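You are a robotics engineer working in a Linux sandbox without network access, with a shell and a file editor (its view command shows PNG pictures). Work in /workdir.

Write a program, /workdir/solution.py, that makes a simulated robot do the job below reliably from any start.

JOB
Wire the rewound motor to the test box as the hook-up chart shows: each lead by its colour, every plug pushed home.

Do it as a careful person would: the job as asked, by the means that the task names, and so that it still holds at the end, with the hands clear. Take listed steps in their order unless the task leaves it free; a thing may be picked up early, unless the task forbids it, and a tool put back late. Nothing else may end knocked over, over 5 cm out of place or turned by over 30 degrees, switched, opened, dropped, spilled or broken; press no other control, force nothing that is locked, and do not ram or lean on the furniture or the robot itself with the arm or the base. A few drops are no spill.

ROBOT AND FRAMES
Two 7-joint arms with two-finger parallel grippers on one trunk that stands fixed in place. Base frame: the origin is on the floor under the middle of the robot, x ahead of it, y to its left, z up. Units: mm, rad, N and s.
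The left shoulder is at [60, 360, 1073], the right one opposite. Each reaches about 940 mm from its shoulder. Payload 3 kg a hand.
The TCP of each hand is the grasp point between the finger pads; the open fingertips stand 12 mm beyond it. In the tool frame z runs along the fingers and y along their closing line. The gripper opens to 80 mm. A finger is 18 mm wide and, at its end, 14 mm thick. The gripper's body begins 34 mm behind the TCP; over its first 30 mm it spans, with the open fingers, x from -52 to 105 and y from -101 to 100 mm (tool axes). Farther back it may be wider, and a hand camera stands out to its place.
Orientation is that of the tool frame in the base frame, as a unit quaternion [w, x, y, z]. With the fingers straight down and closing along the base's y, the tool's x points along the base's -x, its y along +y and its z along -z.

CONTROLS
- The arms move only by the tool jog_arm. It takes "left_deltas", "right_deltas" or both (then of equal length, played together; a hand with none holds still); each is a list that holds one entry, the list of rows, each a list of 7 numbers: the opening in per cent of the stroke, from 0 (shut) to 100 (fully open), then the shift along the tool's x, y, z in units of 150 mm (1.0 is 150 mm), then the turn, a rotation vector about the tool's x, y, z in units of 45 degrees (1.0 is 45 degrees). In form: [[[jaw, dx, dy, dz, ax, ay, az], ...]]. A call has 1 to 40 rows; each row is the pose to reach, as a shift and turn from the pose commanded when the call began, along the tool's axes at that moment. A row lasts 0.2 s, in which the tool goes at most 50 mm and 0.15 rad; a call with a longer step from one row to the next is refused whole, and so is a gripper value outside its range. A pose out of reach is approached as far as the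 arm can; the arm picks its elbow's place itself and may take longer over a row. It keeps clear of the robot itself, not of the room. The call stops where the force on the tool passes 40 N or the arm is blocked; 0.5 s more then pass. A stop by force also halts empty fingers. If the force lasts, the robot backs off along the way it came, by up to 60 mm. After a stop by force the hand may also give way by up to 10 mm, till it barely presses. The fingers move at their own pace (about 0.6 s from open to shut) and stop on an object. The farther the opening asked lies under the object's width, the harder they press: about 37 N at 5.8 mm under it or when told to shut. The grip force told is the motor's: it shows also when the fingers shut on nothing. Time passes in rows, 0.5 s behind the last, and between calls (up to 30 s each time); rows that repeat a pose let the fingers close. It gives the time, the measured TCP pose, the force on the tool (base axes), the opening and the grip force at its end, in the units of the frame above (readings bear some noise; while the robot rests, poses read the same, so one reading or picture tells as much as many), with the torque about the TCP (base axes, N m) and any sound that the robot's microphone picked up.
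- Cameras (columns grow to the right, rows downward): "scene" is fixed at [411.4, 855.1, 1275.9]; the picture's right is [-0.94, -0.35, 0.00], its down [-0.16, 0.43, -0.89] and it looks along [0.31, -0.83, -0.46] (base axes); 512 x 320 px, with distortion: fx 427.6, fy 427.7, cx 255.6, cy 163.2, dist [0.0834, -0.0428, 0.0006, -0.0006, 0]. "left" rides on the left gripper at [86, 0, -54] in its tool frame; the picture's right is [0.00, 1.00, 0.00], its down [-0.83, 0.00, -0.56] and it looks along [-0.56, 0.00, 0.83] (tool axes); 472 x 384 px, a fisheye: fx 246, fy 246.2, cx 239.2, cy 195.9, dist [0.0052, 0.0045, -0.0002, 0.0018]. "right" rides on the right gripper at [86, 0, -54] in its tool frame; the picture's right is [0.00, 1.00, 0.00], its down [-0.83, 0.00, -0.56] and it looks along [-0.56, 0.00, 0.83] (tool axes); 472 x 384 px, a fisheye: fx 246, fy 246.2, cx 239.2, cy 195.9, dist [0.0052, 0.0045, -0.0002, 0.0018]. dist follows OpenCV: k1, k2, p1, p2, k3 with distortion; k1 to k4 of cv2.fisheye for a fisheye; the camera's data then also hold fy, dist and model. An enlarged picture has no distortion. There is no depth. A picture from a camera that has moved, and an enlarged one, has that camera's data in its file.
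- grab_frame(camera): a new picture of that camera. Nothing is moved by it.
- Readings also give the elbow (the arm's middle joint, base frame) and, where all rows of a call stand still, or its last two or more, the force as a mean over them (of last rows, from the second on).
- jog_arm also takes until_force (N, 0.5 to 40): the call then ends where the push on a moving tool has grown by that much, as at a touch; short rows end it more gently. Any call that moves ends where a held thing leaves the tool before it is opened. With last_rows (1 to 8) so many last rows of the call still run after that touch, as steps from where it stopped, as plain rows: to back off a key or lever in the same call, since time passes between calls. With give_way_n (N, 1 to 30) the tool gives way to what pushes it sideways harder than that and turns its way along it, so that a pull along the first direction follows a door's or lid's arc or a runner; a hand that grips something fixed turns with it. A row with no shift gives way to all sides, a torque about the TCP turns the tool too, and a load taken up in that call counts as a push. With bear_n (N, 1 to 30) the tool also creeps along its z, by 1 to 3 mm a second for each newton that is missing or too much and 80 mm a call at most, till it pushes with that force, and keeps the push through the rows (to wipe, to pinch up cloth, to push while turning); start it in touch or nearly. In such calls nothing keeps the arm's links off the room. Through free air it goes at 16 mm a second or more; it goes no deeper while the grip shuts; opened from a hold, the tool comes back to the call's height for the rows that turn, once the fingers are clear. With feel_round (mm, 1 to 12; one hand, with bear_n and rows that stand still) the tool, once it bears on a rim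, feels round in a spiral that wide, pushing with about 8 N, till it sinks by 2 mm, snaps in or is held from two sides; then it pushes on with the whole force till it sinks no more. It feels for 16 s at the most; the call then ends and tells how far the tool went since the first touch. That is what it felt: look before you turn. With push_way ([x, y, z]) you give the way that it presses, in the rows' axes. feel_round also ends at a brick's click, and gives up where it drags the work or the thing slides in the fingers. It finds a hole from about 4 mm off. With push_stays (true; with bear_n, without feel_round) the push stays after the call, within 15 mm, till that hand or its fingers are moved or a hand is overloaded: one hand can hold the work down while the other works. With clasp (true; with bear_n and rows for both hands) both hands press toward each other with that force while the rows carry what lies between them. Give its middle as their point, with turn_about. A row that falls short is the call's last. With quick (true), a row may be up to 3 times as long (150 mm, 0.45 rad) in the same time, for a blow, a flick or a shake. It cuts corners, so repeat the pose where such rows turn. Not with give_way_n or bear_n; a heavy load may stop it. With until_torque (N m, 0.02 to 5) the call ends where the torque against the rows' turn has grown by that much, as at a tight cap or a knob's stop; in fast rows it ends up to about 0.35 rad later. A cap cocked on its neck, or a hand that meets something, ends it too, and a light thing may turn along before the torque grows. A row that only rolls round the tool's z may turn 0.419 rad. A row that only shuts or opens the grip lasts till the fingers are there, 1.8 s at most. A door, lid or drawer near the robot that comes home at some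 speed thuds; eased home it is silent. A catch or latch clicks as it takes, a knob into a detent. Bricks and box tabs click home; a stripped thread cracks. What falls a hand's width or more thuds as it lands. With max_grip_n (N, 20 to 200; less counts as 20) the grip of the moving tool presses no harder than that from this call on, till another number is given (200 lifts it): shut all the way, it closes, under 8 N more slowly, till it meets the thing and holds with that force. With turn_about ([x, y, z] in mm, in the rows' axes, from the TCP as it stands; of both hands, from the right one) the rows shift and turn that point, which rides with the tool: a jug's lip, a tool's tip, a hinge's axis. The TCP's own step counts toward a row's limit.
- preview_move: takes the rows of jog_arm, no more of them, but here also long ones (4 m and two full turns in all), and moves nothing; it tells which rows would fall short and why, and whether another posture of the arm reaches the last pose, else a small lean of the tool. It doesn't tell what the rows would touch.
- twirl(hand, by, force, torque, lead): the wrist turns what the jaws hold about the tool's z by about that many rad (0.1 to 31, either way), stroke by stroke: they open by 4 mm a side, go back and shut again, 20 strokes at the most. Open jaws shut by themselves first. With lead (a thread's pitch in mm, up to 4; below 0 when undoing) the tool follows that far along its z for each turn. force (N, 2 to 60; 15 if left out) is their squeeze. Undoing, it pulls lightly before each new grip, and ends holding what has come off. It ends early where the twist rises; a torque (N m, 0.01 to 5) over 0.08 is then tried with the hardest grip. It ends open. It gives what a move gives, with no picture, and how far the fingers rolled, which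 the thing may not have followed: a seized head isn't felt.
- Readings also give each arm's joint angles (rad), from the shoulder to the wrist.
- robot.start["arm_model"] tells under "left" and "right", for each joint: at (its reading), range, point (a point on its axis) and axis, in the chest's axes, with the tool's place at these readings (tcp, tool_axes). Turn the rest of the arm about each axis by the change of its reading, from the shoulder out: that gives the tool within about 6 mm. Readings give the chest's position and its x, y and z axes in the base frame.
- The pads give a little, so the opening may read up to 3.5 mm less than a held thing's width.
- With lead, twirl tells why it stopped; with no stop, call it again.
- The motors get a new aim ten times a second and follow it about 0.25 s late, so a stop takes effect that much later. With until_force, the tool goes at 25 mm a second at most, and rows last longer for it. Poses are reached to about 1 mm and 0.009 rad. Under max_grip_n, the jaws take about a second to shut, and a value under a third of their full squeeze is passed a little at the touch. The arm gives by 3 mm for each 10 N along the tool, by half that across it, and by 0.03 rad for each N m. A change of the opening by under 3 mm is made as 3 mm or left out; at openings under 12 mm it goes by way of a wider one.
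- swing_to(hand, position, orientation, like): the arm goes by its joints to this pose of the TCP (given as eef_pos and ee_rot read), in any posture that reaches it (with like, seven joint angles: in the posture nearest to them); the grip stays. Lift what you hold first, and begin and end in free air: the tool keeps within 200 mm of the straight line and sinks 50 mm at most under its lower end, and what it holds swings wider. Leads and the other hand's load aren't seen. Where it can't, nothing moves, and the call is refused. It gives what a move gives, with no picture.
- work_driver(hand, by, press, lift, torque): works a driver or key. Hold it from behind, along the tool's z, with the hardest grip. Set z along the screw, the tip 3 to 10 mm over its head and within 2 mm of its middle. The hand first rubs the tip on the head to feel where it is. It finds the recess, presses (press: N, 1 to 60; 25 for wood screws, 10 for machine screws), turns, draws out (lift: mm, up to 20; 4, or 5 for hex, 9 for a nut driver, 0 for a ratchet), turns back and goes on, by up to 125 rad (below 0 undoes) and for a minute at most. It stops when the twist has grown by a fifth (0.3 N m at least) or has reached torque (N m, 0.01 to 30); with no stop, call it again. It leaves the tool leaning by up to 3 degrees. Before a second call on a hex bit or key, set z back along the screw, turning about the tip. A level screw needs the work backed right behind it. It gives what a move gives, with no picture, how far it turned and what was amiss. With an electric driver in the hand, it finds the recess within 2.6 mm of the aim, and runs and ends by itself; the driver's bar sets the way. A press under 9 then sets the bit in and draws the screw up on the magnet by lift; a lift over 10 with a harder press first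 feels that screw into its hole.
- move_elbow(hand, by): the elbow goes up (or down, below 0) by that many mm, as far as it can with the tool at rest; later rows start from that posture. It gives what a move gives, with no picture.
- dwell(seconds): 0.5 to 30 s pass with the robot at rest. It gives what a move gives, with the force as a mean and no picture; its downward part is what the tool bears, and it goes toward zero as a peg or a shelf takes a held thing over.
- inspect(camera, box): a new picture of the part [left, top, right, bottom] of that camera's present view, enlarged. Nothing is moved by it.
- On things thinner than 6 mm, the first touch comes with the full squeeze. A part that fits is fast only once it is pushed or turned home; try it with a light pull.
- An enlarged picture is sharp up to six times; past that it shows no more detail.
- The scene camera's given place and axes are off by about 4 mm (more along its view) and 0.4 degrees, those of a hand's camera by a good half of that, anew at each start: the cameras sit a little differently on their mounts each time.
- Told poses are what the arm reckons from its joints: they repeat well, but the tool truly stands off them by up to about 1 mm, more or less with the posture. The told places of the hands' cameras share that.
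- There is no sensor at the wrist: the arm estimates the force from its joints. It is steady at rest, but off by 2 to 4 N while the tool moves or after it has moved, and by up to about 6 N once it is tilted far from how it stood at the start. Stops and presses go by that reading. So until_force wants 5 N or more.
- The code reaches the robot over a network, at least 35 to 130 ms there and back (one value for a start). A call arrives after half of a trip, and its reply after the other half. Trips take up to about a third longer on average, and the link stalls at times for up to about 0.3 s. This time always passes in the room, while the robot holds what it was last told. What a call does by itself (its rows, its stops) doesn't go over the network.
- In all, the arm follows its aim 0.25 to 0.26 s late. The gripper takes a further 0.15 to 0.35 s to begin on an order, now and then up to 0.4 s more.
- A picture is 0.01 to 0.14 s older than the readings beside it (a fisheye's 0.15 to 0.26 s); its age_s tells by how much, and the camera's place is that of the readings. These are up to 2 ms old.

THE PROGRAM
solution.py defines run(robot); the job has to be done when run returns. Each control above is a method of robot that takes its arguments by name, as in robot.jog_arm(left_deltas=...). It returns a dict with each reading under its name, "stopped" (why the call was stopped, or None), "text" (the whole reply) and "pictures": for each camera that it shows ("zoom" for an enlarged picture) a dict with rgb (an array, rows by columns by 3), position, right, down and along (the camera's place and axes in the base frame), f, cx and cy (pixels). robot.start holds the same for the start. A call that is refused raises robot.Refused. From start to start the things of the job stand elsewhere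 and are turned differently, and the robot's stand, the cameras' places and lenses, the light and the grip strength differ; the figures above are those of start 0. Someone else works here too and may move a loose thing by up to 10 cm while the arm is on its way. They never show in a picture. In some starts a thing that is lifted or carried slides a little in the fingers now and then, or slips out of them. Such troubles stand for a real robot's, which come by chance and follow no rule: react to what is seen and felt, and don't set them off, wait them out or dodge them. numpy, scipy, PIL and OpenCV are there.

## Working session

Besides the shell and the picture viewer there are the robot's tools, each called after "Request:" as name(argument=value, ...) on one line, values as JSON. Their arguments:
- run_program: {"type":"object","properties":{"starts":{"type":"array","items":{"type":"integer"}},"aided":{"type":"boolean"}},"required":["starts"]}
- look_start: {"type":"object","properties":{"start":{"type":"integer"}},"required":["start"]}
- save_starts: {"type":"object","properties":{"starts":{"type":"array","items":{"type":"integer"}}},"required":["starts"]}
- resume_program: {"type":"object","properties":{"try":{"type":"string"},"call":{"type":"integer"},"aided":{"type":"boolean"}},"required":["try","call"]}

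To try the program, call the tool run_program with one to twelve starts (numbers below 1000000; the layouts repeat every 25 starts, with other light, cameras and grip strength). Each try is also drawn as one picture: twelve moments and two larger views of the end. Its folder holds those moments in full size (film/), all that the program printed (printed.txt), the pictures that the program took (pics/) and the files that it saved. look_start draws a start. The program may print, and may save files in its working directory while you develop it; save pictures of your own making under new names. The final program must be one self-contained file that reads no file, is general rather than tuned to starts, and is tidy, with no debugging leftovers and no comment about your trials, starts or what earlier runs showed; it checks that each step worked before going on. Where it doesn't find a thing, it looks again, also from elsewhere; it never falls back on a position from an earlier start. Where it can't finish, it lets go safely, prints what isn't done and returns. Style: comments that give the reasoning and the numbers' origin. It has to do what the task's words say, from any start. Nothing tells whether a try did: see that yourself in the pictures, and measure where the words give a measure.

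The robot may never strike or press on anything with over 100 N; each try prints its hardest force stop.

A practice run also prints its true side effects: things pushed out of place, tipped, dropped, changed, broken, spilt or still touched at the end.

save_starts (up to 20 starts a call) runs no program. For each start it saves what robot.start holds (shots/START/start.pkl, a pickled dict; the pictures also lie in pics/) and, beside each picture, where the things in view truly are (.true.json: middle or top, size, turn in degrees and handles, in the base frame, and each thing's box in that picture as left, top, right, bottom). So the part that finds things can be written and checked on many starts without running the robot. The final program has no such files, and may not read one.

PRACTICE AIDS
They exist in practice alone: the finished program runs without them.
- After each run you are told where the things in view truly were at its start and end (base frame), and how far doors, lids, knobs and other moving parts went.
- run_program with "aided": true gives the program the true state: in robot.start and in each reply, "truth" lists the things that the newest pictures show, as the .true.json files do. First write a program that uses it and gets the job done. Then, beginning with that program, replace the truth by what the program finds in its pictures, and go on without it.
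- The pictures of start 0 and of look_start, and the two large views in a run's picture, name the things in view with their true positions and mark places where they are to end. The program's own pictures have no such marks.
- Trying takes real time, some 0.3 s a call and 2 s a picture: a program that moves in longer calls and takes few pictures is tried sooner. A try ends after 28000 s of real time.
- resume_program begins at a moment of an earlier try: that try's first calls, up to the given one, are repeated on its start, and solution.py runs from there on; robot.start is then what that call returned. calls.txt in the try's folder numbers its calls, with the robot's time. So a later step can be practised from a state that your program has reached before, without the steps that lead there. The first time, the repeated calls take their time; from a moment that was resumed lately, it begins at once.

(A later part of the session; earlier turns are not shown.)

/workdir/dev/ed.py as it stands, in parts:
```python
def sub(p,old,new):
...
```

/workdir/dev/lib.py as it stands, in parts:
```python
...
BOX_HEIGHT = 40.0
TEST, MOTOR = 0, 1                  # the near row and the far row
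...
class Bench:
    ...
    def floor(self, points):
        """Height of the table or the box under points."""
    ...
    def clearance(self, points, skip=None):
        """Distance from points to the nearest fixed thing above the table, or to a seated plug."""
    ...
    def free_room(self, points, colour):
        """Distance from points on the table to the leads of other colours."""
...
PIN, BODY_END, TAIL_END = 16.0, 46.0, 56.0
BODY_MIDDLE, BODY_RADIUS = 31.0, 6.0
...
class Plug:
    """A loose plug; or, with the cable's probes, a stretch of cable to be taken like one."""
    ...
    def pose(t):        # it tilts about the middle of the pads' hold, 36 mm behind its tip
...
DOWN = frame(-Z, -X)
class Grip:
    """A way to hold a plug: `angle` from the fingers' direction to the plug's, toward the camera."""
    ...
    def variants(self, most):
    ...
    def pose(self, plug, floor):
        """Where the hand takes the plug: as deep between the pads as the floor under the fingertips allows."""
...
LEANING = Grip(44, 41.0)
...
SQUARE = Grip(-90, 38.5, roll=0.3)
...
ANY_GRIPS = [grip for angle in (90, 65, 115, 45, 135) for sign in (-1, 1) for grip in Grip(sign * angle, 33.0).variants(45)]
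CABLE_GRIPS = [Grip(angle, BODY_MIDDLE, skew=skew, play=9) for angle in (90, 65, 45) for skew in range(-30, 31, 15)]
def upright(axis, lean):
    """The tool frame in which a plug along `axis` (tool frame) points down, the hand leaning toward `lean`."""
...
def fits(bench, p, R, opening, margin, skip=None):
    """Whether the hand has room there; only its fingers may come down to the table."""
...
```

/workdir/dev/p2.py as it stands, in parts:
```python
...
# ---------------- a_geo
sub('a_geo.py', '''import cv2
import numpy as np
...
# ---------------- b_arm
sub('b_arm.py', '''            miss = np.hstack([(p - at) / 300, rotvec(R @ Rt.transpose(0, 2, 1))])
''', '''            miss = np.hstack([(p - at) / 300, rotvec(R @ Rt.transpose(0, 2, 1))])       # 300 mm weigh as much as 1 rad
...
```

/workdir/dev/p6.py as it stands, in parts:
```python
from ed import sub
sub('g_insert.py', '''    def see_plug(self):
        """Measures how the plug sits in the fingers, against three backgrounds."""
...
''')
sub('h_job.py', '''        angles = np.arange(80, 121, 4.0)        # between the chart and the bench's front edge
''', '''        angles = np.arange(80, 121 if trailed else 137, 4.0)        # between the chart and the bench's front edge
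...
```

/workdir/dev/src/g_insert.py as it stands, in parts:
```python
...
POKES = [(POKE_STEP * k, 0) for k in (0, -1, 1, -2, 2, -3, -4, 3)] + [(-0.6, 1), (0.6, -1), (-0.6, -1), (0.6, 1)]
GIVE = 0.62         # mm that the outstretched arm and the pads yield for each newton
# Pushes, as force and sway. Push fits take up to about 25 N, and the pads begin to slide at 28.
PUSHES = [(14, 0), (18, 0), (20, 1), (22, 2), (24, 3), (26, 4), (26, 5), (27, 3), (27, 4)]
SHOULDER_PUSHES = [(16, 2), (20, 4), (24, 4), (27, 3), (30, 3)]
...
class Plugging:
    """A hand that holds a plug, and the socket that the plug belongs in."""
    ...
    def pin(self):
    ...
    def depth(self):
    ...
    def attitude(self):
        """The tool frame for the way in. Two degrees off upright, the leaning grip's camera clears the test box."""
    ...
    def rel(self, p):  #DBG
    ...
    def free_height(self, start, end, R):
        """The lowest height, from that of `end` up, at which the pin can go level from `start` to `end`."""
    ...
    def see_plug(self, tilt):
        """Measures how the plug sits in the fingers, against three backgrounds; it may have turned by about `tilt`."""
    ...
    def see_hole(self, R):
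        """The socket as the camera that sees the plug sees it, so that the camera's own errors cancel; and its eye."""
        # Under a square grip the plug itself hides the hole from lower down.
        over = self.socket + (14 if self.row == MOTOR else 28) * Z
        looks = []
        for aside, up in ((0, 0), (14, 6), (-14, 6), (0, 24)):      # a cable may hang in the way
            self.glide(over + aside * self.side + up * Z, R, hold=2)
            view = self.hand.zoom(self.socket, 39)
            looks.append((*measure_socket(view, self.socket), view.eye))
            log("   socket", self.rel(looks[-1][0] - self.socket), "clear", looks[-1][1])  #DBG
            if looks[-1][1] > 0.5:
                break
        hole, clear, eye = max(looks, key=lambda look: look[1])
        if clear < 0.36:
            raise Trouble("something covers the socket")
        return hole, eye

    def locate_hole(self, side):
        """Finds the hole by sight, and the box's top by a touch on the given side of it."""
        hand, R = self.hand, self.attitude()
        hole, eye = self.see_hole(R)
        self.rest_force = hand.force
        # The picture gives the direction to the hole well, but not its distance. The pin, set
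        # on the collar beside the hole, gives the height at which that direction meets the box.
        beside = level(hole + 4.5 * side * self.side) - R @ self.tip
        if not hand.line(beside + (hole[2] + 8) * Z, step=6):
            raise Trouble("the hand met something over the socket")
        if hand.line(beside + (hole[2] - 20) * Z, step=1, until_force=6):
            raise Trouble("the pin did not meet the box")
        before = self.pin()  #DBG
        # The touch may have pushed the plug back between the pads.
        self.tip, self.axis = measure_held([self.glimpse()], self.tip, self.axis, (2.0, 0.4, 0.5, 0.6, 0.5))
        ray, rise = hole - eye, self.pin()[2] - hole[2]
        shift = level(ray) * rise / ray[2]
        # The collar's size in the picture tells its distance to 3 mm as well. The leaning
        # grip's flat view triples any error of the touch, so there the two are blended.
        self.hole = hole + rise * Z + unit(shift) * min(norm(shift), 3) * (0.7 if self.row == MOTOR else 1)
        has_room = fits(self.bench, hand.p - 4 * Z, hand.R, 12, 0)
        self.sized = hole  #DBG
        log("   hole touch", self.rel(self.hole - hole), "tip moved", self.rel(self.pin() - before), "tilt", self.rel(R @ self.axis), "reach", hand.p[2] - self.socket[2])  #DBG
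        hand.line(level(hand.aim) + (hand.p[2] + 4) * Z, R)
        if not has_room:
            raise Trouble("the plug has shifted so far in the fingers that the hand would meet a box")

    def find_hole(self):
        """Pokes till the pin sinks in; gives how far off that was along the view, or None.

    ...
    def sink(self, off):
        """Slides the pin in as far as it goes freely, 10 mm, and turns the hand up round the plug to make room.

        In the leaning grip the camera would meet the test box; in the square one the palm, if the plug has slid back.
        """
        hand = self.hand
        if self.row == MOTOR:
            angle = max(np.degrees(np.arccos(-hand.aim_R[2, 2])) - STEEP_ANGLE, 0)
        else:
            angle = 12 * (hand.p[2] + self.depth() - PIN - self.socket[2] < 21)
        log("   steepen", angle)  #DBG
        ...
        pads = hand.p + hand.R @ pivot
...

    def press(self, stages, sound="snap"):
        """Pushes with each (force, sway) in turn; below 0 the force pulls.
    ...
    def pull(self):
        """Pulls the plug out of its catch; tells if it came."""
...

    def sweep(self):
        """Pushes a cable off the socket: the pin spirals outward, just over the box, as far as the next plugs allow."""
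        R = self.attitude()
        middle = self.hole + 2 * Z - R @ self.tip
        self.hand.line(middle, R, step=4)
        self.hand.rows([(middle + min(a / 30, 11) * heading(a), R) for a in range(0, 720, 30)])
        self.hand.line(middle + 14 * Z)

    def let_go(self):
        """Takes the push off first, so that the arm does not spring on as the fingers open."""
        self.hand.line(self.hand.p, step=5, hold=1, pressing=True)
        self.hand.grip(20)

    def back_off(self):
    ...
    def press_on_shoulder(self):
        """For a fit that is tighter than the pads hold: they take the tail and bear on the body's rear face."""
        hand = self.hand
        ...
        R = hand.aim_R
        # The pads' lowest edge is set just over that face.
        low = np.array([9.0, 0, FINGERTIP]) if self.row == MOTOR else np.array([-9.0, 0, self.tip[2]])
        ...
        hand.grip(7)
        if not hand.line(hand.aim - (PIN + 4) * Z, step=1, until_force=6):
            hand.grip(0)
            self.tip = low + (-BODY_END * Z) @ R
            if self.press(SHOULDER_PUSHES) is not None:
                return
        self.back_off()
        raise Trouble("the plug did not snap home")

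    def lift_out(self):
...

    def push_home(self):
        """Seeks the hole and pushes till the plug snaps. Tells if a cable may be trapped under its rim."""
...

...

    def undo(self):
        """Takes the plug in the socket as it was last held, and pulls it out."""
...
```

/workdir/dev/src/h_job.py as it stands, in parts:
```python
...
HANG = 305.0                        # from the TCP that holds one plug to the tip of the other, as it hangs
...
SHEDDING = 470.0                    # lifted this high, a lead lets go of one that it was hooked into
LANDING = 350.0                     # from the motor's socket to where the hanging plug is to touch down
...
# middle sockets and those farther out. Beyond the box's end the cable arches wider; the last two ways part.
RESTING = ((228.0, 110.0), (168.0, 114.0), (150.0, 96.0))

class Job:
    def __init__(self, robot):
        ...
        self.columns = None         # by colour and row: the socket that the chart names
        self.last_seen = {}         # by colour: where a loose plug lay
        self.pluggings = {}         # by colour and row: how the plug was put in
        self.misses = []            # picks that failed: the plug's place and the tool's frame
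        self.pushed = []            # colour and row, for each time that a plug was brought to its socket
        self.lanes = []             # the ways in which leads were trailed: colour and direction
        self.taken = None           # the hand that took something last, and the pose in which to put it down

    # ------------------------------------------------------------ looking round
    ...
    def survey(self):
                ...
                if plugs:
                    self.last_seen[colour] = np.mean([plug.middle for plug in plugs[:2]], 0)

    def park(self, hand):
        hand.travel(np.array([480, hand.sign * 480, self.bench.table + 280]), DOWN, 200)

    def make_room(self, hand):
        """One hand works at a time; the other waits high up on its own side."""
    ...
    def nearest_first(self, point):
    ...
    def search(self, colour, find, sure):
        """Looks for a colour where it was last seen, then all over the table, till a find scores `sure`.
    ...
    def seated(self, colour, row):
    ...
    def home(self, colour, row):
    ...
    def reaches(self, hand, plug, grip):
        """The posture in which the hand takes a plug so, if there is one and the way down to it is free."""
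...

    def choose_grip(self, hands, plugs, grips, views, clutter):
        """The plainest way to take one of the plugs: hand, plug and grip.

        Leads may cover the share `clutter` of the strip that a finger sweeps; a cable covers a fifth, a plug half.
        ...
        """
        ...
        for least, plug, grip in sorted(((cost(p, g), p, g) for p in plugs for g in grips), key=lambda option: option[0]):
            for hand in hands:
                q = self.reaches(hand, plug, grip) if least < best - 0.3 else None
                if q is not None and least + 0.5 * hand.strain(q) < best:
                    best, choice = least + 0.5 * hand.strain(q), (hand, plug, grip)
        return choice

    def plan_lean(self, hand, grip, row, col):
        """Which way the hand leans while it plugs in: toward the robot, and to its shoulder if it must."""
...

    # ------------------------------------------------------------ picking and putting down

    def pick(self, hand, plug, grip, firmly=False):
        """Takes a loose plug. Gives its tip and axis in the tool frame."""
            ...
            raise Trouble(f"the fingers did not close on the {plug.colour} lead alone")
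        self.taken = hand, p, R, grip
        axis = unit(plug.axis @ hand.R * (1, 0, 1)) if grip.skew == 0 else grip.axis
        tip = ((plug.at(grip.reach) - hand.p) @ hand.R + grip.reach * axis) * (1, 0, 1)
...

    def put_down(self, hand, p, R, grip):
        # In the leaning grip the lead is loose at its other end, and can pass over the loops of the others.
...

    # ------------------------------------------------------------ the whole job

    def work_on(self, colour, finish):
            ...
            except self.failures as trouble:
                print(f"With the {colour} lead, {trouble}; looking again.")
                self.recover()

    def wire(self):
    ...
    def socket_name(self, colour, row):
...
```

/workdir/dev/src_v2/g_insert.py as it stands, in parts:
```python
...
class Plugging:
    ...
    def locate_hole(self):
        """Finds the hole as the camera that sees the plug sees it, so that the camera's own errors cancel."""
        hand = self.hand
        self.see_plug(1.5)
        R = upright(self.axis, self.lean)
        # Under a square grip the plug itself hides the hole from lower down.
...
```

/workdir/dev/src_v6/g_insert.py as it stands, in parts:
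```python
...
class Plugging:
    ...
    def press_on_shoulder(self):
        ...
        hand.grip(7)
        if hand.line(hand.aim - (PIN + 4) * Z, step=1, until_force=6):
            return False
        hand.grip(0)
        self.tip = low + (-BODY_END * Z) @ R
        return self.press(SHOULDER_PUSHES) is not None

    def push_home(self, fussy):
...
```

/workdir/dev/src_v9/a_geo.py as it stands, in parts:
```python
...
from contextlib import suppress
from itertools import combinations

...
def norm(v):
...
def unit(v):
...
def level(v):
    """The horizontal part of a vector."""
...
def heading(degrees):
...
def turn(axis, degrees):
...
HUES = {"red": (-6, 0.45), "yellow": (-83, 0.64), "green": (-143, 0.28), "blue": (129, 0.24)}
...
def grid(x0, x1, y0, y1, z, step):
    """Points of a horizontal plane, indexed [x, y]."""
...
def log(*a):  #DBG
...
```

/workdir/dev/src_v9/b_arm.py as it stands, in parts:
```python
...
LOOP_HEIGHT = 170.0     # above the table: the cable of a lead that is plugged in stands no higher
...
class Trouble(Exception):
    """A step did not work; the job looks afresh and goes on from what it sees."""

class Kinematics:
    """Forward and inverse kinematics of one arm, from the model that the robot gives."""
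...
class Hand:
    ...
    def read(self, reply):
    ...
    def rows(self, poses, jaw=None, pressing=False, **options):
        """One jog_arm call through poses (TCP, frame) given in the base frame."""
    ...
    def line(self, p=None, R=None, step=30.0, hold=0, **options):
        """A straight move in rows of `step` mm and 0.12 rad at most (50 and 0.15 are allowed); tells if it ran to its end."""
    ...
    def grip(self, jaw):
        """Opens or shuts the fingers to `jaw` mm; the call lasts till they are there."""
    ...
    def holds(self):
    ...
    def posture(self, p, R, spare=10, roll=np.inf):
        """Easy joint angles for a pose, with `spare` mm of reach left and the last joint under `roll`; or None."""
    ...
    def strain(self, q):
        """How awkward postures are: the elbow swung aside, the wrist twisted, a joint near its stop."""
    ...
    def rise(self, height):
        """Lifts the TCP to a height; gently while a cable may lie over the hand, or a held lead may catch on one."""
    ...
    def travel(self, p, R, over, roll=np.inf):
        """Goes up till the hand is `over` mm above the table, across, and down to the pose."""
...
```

View /workdir/dev/m1.png

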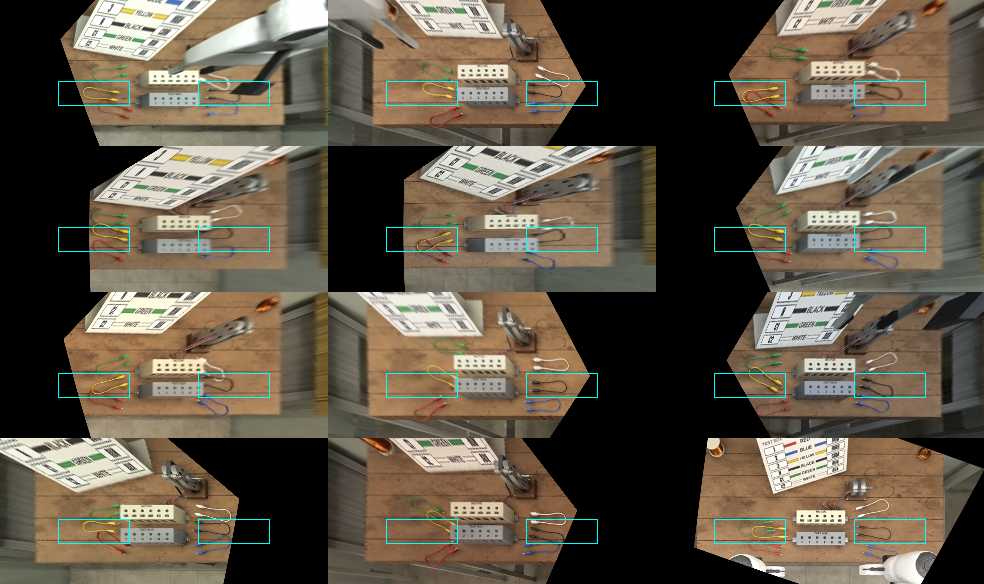

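```bash
cd /workdir/dev && grep -A5 "press 16 2" /workdir/runs/041_start28/printed.txt | grep "press\|heard" | head; cat e22.py | head -30; python3 - <<'E'
from ed import sub
H='h_job.py'; G='g_insert.py'
sub('a_geo.py','from itertools import combinations','from functools import partial\nfrom itertools import combinations')
# ---- state
sub(H,'''        self.last_seen = {}         # by colour: where a loose plug lay
''','''        self.last_seen = {}         # by colour: where a loose plug lay
        self.sides = {}             # by colour: on which side the second plug is to wait, 1 left or -1 right
''')
sub(H,'''        self.lanes = []             # the ways in which leads were trailed: colour and direction
        self.taken = None           # the hand that took something last, and the pose in which to put it down
''','''        self.laid = []              # colour and place, for each time that a plug was laid down
        self.way_back = {}          # by hand: the step that puts down what it has taken
''')
sub(H,'''                    self.last_seen[colour] = np.mean([plug.middle for plug in plugs[:2]], 0)
''','''                    self.last_seen[colour] = np.mean([plug.middle for plug in plugs[:2]], 0)
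        for colour, (_, col) in self.columns.items():
            # An outer lead is not to cross the others. A middle one has most room where it lies now.
            socket = self.bench.socket(MOTOR, col)
            self.sides[colour] = self.nearest_first(self.last_seen.get(colour, socket) if col in (2, 3) else socket)[0].sign
''')
# ---- planning
sub(H,'''    def choose_grip(self, hands, plugs, grips, views, clutter):
        """The plainest way to take one of the plugs: hand, plug and grip.
''','''    def choose_grip(self, hand, plugs, grips, views, clutter):
        """The plainest way for a hand to take one of the plugs: plug and grip, or None.
''')
sub(H,'''            for hand in hands:
                q = self.reaches(hand, plug, grip) if least < best - 0.3 else None
                if q is not None and least + 0.5 * hand.strain(q) < best:
                    best, choice = least + 0.5 * hand.strain(q), (hand, plug, grip)
''','''            q = self.reaches(hand, plug, grip) if least < best - 0.3 else None
            if q is not None and least + 0.5 * hand.strain(q) < best:
                best, choice = least + 0.5 * hand.strain(q), (plug, grip)
''')
s=open('src/'+H).read()
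a=s.index('    def plan_lean('); b=s.index('    # ------------------------------------------------------------ picking and putting down')
s=s[:a]+'''    def choose_hand(self, colour, row, grip):
        """The hand that is to plug in, if possible the one on the lead's side; and which way it leans as it does.

        That is toward the robot, and to its shoulder if it must.
        """
        col = self.columns[colour][row]
        for hand in self.hands[::self.sides[colour]]:
            for yaw in ((19, 10, 0, 30, 40) if row == MOTOR else (0, 10, 19)):
                lean = heading(180 - hand.sign * yaw)
                R = upright(grip.axis, lean)
                p = self.bench.socket(row, col) + (grip.reach - 6) * Z + 9 * lean
                if fits(self.bench, p, R, 12, 0, (row, col)) and hand.posture(p, R, spare=25) is not None:
                    return hand, lean
        raise Trouble(f"no hand gets at {self.socket_name(colour, row)}")

    def staleness(self, colour, spots):
        """How often the lead was laid at about these spots before; that can't have served, or it would be done."""
        return sum(norm(spots - spot) < 32 for lead, spot in self.laid if lead == colour)

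    def resting_places(self, colour, trailed):
        """Places for a lead's second plug while its first is in the motor's socket; the best first."""
        bench, col, side = self.bench, self.columns[colour][MOTOR], self.sides[colour]
        nearest, liked = RESTING[int(abs(col - 2.5))]
        # The ways lie between the chart and the table's front edge. Put down by hand, the plug can lie farther out.
        spread = (np.arange(80, 121, 4.0), nearest) if trailed else (np.arange(80, 137, 4.0), range(max(nearest, 200), 290, 20))
        angles, distances = (values.ravel() for values in np.meshgrid(*spread))
        ways = heading(side * angles)
        spots = level(bench.socket(MOTOR, col)) + (bench.table + BODY_RADIUS) * Z + distances[:, None] * ways
        room = bench.free_room(spots[:, None] + ways[:, None] * np.arange(-30, LANDING - nearest, 15)[:, None], colour)
        # Room counts up to what the fingers need beside other leads, and the palm beside fixed things.
        worth = np.minimum(room[:, :5].min(1), 45) + 0.4 * trailed * np.minimum(room, 35).mean(1)
        worth += np.minimum(bench.clearance(spots), 70) - 40 * self.staleness(colour, spots)
        worth -= (1.2 if trailed else 0.6) * np.abs(angles - liked) + 0.2 * distances
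        axes = heading(side * (angles + 20 * trailed))      # the arching cable turns a trailed plug
        return [Plug(colour, spots[k], axes[k]) for k in np.argsort(-worth)]

    def open_places(self, colour, near):
        """Places for a plug of a lead that is loose at both ends, well away from the table's edge; roomy, near ones first."""
        bench = self.bench
        spots = (bench.origin + grid(-30, 151, -460, 461, BODY_RADIUS - BOX_HEIGHT, 30.0)).reshape(-1, 3)
        room = np.minimum(bench.free_room(spots, colour), bench.clearance(spots) - 20)
        order = np.argsort(0.05 * norm(spots - near) - np.minimum(room, 65) + 40 * self.staleness(colour, spots))
        return [Plug(colour, spots[k], heading(yaw)) for k in order if room[k] > 28 for yaw in (-90.0, 90.0, 0.0)]

    def hand_over_places(self, colour, giver):
        """Places on the test box, which both hands reach. A black or white plug would not show on its grey."""
        spots = self.bench.origin + np.array([(-4, giver.sign * y, BODY_RADIUS) for y in (0, 40, 80)])
        return [Plug(colour, spot, heading(-80.0 * giver.sign)) for spot in spots
                if colour in HUES and not self.staleness(colour, spot)]

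    def carrying_frame(self, hand, p):
        """How the hand carries a lead to p: with its fingers down, or pointing outward if it must reach far."""
        frames = [turn(Z, -0.8 * hand.sign * lean) @ turn(Y, -lean) @ DOWN for lean in (0, 15, 25, 35, 44)]
        return next((R for R in frames if hand.posture(p, R, spare=0) is not None), frames[-1])

'''+s[b:]
a=s.index('    def put_down('); b=s.index('    # ------------------------------------------------------------ the whole job')
s=s[:a]+'''    def put_down(self, hand, place, grip):
        p, R = grip.pose(place, self.bench.floor(place.middle))
        # In the leaning grip the lead is loose at its other end, and can pass over the loops of the others.
        hand.travel(p + 20 * Z, R, LOOP_HEIGHT if grip.angle == LEANING.angle else 110, grip.roll)
        hand.line(p + 1.5 * Z, step=4, until_force=8)
        hand.grip(24)
        self.note_laid(place.colour, place.middle)

    def note_laid(self, colour, spot):
        self.last_seen[colour] = spot
        self.laid.append((colour, spot))

    def recover(self):
        """After a step that failed: what a hand holds goes back to the table, or else down where it is."""
        for hand in self.hands:
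            if hand.holds() and hand in self.way_back:
                with suppress(*self.failures):
                    self.way_back[hand]()
            if hand.holds():
                hand.line(level(hand.aim) + (self.bench.table + 20) * Z, step=5, until_force=8)
            if hand.jaw == 0:
                hand.grip(24)

    def gather(self, hand, colour):
        """Carries the held plug over the loose one, which would catch on other leads if it were dragged."""
        p = level(self.last_seen[colour]) + (self.bench.table + LOOP_HEIGHT) * Z
        hand.travel(p, self.carrying_frame(hand, p + (SHEDDING - LOOP_HEIGHT) * Z), 130)

    def trail(self, plugging, colour):
        """Carries the first plug to the motor's box so that the second comes to lie where it can be taken."""
        hand, bench, taker = plugging.hand, self.bench, self.choose_hand(colour, TEST, SQUARE)[0]
        places = self.resting_places(colour, trailed=True)
        place = next((place for place in places
                      if any(self.reaches(taker, place, grip) is not None for grip in SQUARE.variants(30)[::2])), places[0])
        way = unit(level(place.middle - plugging.socket))
        self.note_laid(colour, place.middle)
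        hand.rise(bench.table + SHEDDING)
        # The cable leaves the hand on its far side, and hangs about 55 mm beyond the TCP; from a leaning hand, less low.
        landing = level(plugging.socket) + LANDING * way + (bench.table + HANG) * Z
        R_high = self.carrying_frame(hand, landing - 55 * X + 30 * Z)
        landing += 55 * unit(level(R_high[:, 0])) - 35 * norm(level(R_high[:, 2])) * Z
        hand.travel(landing + 30 * Z, R_high, LOOP_HEIGHT)
        # Let down slowly, the swinging plug first touches at the middle of its swing, and stays there.
        # Then it is tipped over, and dragged the last way, which lines it up. The lower the hand
        # stays, the farther from the boxes the plug is left; so it passes in front of the seated plugs.
        R, before = plugging.attitude(), plugging.socket - 28 * X
        low = plugging.free_height(before + 170 * way, before + 14 * Z, R)
        end = level(before) + low * Z - R @ plugging.tip
        log("   rest", place, "way", np.degrees(np.arctan2(way[1], way[0])), "lean", np.degrees(np.arccos(-R_high[2, 2])))  #DBG
        for p, R_there, step in ((landing - 30 * Z - 20 * way, R_high, 3), (end + 170 * way, R, 18), (end, R, 15)):
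            if not hand.line(p, R_there, step):
                raise Trouble(f"the hand was stopped as it carried the {colour} lead")
        log("   trailed", hand.p - end, hand.q)  #DBG

    def draw_out(self, hand, colour, grip):
        """Lifts a held lead and lays it straight beside the boxes; let down on the spot, it might slide off the table."""
        bench, out = self.bench, hand.sign * Y
        lanes = bench.origin + grid(-30, 121, 180, 571, BODY_RADIUS - BOX_HEIGHT, 15.0) * (1, hand.sign, 1)
        room = np.minimum(bench.free_room(lanes, colour), 45)
        # The hanging plug is dragged the first 60 mm of its lane, and will be taken there.
        for lane in lanes[np.argsort(40 * self.staleness(colour, lanes[:, 4]) - room.mean(1) - room[:, 2:7].min(1))]:
            end, R = grip.pose(Plug(colour, lane[-1], out), bench.table)
            landing = lane[0] + 55 * out + HANG * Z
            if all(hand.posture(p, R, roll=grip.roll) is not None for p in (landing + 30 * Z, end)):
                break
        log("   draw out", lane[4])  #DBG
        self.gather(hand, colour)
        hand.travel(landing + 30 * Z, R, HANG + 60, grip.roll)
        if hand.line(landing - 30 * Z + 20 * out, step=3) and hand.line(end + 50 * (Z - out), step=12):
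            hand.line(end + 6 * Z, step=5, until_force=8)
            hand.grip(24)
        if hand.holds():
            raise Trouble(f"the hand was stopped as it carried the {colour} lead")
        self.note_laid(colour, lane[4])

    # ------------------------------------------------------------ the steps for one lead

    def seat(self, plugging, colour):
        """Carries a held plug to its socket and pushes it home."""
        for _ in range(2):      # carried anew, its own cable falls another way
            if plugging.row == TEST:
                R = plugging.attitude()
                plugging.hand.travel(plugging.socket + 70 * Z - 15 * X - R @ plugging.tip, R, 110)
            else:
                if plugging.last_pose:      # it has been in the socket already
                    self.gather(plugging.hand, colour)
                self.trail(plugging, colour)
            self.pushed.append((colour, plugging.row))
            if plugging.run(attempt=self.pushed.count(self.pushed[-1])):
                return
        raise Trouble("the plug did not go home")

    def plug_in(self, hand, plug, grip, row, lean):
        plugging = Plugging(hand, row, self.columns[plug.colour][row], lean, *self.pick(hand, plug, grip, firmly=True))
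        # Should the plug have to be put down again, it is laid so that its cable runs straight.
        if row == MOTOR:
            self.way_back[hand] = partial(self.draw_out, hand, plug.colour, LEANING)
        else:
            places = self.resting_places(plug.colour, trailed=False)
            place = next((place for place in places if self.reaches(hand, place, SQUARE) is not None), plug)
            self.way_back[hand] = partial(self.put_down, hand, place, SQUARE)
        self.pluggings[plug.colour, row] = plugging, self.way_back[hand]
        self.seat(plugging, plug.colour)

    def pull_out(self, colour, row):
        plugging, way_back = self.pluggings[colour, row]
        hand, self.way_back = plugging.hand, {}
        self.make_room(hand)
        plugging.undo()
        hand.rise(hand.aim[2] + plugging.depth() + 50)      # over the seated plugs
        # Another lead's loop may have been shut in behind the plug, so the hand leaves gently.
        if not hand.line(hand.aim + 130 * unit(level(self.last_seen[colour] - hand.p)), step=5, until_force=12):
            raise Trouble("a cable is caught between the fingers")
        self.way_back[hand] = way_back
        return plugging

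    def fetch_by_cable(self, colour):
        """Neither plug can be taken: the lead is lifted by its cable and drawn out."""
        views, stretches = self.search(colour, find_cable, 0.4)
        stretches += [Plug(colour, s.middle, -s.axis, s.score, s.probes) for s in stretches]
        for hand in self.nearest_first(stretches[0].middle) if stretches else ():
            choice = self.choose_grip(hand, stretches, CABLE_GRIPS, views, 0.5)
            if choice:
                self.pick(hand, *choice)
                self.draw_out(hand, colour, SQUARE)
                return
        raise Lost("no part of it is in sight and within reach")

    def move(self, hand, plug, grip, taker, wanted):
        """Lays a plug where the `taker` can take it with the `wanted` grip; tells if there is such a place."""
        straight = Grip(grip.angle, grip.reach)
        if self.seated(plug.colour, MOTOR):
            places = self.resting_places(plug.colour, trailed=False)
        else:
            places = self.hand_over_places(plug.colour, hand) * (hand is not taker) + self.open_places(plug.colour, plug.middle)
        for place in places:
            if self.reaches(taker, place, wanted) is not None and self.reaches(hand, place, straight) is not None:
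                log("   move to", place)  #DBG
                self.pick(hand, plug, grip)
                self.put_down(hand, place, straight)
                return True
        return False

    def make_handy(self, colour, plugs, views, taker, wanted):
        """None of the plugs can be taken as it lies: one is moved, or else the whole lead."""
        for hand in self.nearest_first(plugs[0].middle) if plugs else ():
            choice = self.choose_grip(hand, plugs, ANY_GRIPS, views, 0.35)
            if choice and self.move(hand, *choice, taker, wanted):
                return
        if self.seated(colour, MOTOR):      # the first plug comes out again, and the lead is trailed another way
            log("   lay again", colour)  #DBG
            self.seat(self.pull_out(colour, MOTOR), colour)
        else:
            self.fetch_by_cable(colour)

    def advance(self, colour, finish):
        """One step with a lead; tells if it is done.

        Without `finish`, it is done when it is in the motor's box and its other plug lies ready to be taken.
        """
        if self.seated(colour, TEST) and not self.seated(colour, MOTOR):        # that end has come out: the lead is begun anew
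            self.draw_out(self.pull_out(colour, TEST).hand, colour, SQUARE)
        for row in (TEST, MOTOR):
            if self.seated(colour, row) and not self.home(colour, row):         # it had to be left standing in its socket
                hand = self.pull_out(colour, row).hand
                self.way_back[hand]()
        if self.seated(colour, TEST):
            return True
        row, wanted = (TEST, SQUARE) if self.seated(colour, MOTOR) else (MOTOR, LEANING)
        log("=====", colour, row, finish)  #DBG
        hand, lean = self.choose_hand(colour, row, wanted)
        views, plugs = self.search(colour, find_plugs, 0.74)
        # Two plugs that lie against each other share their misses.
        missed = {plug: sum(norm(at - plug.middle) < 25 for at, _ in self.misses) for plug in plugs}
        choice = self.choose_grip(hand, [plug for plug in plugs if missed[plug] < 2], wanted.variants(30), views, 0.13)
        if choice and row == TEST and not finish:
            log("   ready", hand.side, choice)  #DBG
            return True
        if choice:
            self.plug_in(hand, *choice, row, lean)
        else:
            self.make_handy(colour, [plug for plug in plugs if missed[plug] < 3], views, hand, wanted)
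        self.misses.clear()     # the leads lie differently now
        return self.seated(colour, TEST)

'''+s[b:]
open('src/'+H,'w').write(s)
sub(H,'        self.taken = hand, p, R, grip\n','        self.way_back[hand] = partial(self.put_down, hand, plug, grip)\n')
sub(H,'RESTING = ((228.0, 110.0), (168.0, 114.0), (150.0, 96.0))','RESTING = ((228, 110), (168, 114), (150, 96))')
sub(H,'''                print(f"With the {colour} lead, {trouble}; looking again.")
                self.recover()
''','''                print(f"With the {colour} lead, {trouble}.")
                self.recover()
                if isinstance(trouble, Lost):
                    return
''')
sub('b_arm.py','''class Kinematics:''','''class Lost(Trouble):
    """A lead was sought all over the table in vain; the others are seen to before it is sought again."""


class Kinematics:''')
# ---- insertion
sub(G,"            angle = 12 * (hand.p[2] + self.depth() - PIN - self.socket[2] < 21)","            angle = 12 * (hand.p[2] + self.depth() - PIN - self.socket[2] < max(21, 18 + 80 * hand.aim_R[2, 2]))")
sub(G,'''        In the leaning grip the camera would meet the test box; in the square one the palm, if the plug has slid back.
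''','''        In the leaning grip the camera would meet the test box. In the square one the palm would, if the plug has slid back;
        or the counterweight, 80 mm behind the TCP, would meet the table if the fingers point upward.
''')
sub(G,'''so that the camera's own errors cancel; and its eye."""''','''so that the camera's own errors cancel.

        Gives its middle, how clear its collar is, and the camera's place.
        """''')
sub(G,'''            if looks[-1][1] > 0.5:''','''            if looks[-1][1] > CLEAR:''')
sub(G,'''        return hole, eye
''','''        return hole, clear, eye
''')
sub(G,'''        hole, eye = self.see_hole(R)''','''        hole, clear, eye = self.see_hole(R)''')
sub(G,'''that the hand would meet a box")
''','''that the hand would meet a box")
        if clear < CLEAR:
            self.sweep()
''')
sub(G,'''GIVE = 0.62 ''','''CLEAR = 0.5         # a collar that looks less clear from every side has a cable lying on it
GIVE = 0.62 ''')
s=open('src/'+G).read()
a=s.index('    def sweep('); b=s.index('    def let_go(')
s=s[:a]+'''    def sweep(self):
        """Pushes a cable off the socket: the pin spirals outward, just over the box, as far as the next plugs allow."""
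        R = self.attitude()
        middle, span = self.hole + 2 * Z - R @ self.tip, np.array([20 if self.row == TEST else 11, 11, 0])
        log("   sweep")  #DBG
        self.hand.line(middle, R, step=4)
        self.hand.rows([(middle + min(a / 720, 1) * span * heading(a), R) for a in range(0, 1170, 30)])
        self.hand.line(self.hand.aim + 8 * Z)
        self.hand.line(middle + 14 * Z)

'''+s[b:]
a=s.index('    def push_home('); b=s.index('    def undo(')
s=s[:a]+'''    def push_in(self):
        """Seeks the hole and pushes. Gives the plug's leap at the snap, or None if the pads slid before it came."""
        hand = self.hand
        # A tilt toward the camera hardly shows, so a large one is believed only once the hole has been missed.
        # The second plug's tail is often held up a little by its arching cable.
        for side, tilt in ((1, 1.5 if self.row == MOTOR else 2.8), (-1, 6)):
            self.see_plug(tilt)
            self.locate_hole(side)
            off = self.find_hole()
            if off is not None:
                self.sink(off)
                leap = self.press(PUSHES)
                log("   DATA", hand.side, self.row, "sized", self.rel(self.pin() - self.sized), "touch", self.rel(self.pin() - self.hole), "leap", leap)  #DBG
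                self.last_pose = hand.p + (self.depth() - PIN) * Z, hand.aim_R, self.tip, self.axis
                self.bench.plugged[self.row, self.col] = True
                if leap is not None or (self.depth() > PIN and not hand.stopped):
                    return leap
            self.lift_out()
        raise Trouble("the plug did not go into its socket")

    def run(self, attempt):
        """From near the socket into it; tells if the plug was left in.

        A free plug leaps its last 4 mm. One that stalls, or creeps through the snap, may have a cable under its rim.
        Only after some attempts is the fit itself taken to be that tight.
        """
        leap, fussy = self.push_in(), attempt < 5
        if (attempt < 2 if leap is None else fussy and leap < 3) and self.pull():
            self.lift_out()
            self.sweep()
            return False
        self.home = leap is not None or (self.press_on_shoulder() and not (fussy and self.depth() < PIN - 0.6))
        self.back_off()
        if not self.home:
            raise Trouble("the plug did not snap home")
        return True

'''+s[b:]
open('src/'+G,'w').write(s)
sub(G,'''        """For a fit that is tighter than the pads hold: they take the tail and bear on the body's rear face."""''','''        """For a fit that is tighter than the pads hold: they take the tail and bear on the body. Tells if it snapped."""''')
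sub(G,"        # The pads' lowest edge is set just over that face.","        # The pads' lowest edge is set just over the body's rear face.")
sub(G,'''        if not hand.line(hand.aim - (PIN + 4) * Z, step=1, until_force=6):
            hand.grip(0)
            self.tip = low + (-BODY_END * Z) @ R
            if self.press(SHOULDER_PUSHES) is not None:
                return
        self.back_off()
        raise Trouble("the plug did not snap home")
''','''        if hand.line(hand.aim - (PIN + 4) * Z, step=1, until_force=6):
            return False
        hand.grip(0)
        self.tip = low + (-BODY_END * Z) @ R
        return self.press(SHOULDER_PUSHES) is not None
''')
E
python3 build.py; grep -n "taken\|plan_lean\|self.lanes\|unplug\|push_home" src/h_job.py src/g_insert.py | grep -v '"""\|#'
```

```text
   press 16 2 [ -0.25   0.46 -11.65] [-0.66 -0.86 13.  ] 5.5
   press 20 4 [ -0.48   0.52 -12.95] [-0.68 -1.08 17.  ] 5.5
    heard: snap
   press 24 4 [  0.15   0.48 -16.65] [-1.07 -0.26 18.4 ] 5.5
   press 27 3 [  0.71   0.51 -17.05] [-0.31 -0.95 25.9 ] 5.5
pressed [765.2 -20.8 804.5] [ 0.4  0.6 26. ]


def run(robot):
    job = Job(robot)
    hand = job.right
    b = job.bench = job.left.bench = hand.bench = Bench(np.array([694.14, -3.05, 758.2]), 0.038)
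    b.plugged[:] = [[0,0,1,1,0,0],[0,1,1,1,1,0]]
    b.chart[b.map[..., 0] > 900] = 0
    b.chart[np.abs(b.map[..., 1]) > 200] = 999
    job.columns = dict(red=(0,1), blue=(1,5), yellow=(2,3), black=(3,2), green=(4,0), white=(5,4))
    class P: home = True
    for c in COLOURS:
        for row in (0, 1): job.pluggings[c, row] = P, None
    job.last_seen["white"] = np.array([690., -220, 724])
    real, done = Plugging.push_home, []
    def fake(self):
        if len(done) >= 4: return real(self)
        done.append(1)
        self.see_plug(2.8); self.locate_hole(1); self.find_hole(); self.lift_out()
        job.misses.clear()
        raise Trouble("FAKE")
    Plugging.push_home = fake
    job.work_on("white", True)
    job.park(job.right)
    job.check()
1837 lines
src/h_job.py:438:        Without `finish`, it is done when it is in the motor's box and its other plug lies ready to be taken.
src/g_insert.py:270:        Only after some attempts is the fit itself taken to be that tight.
```

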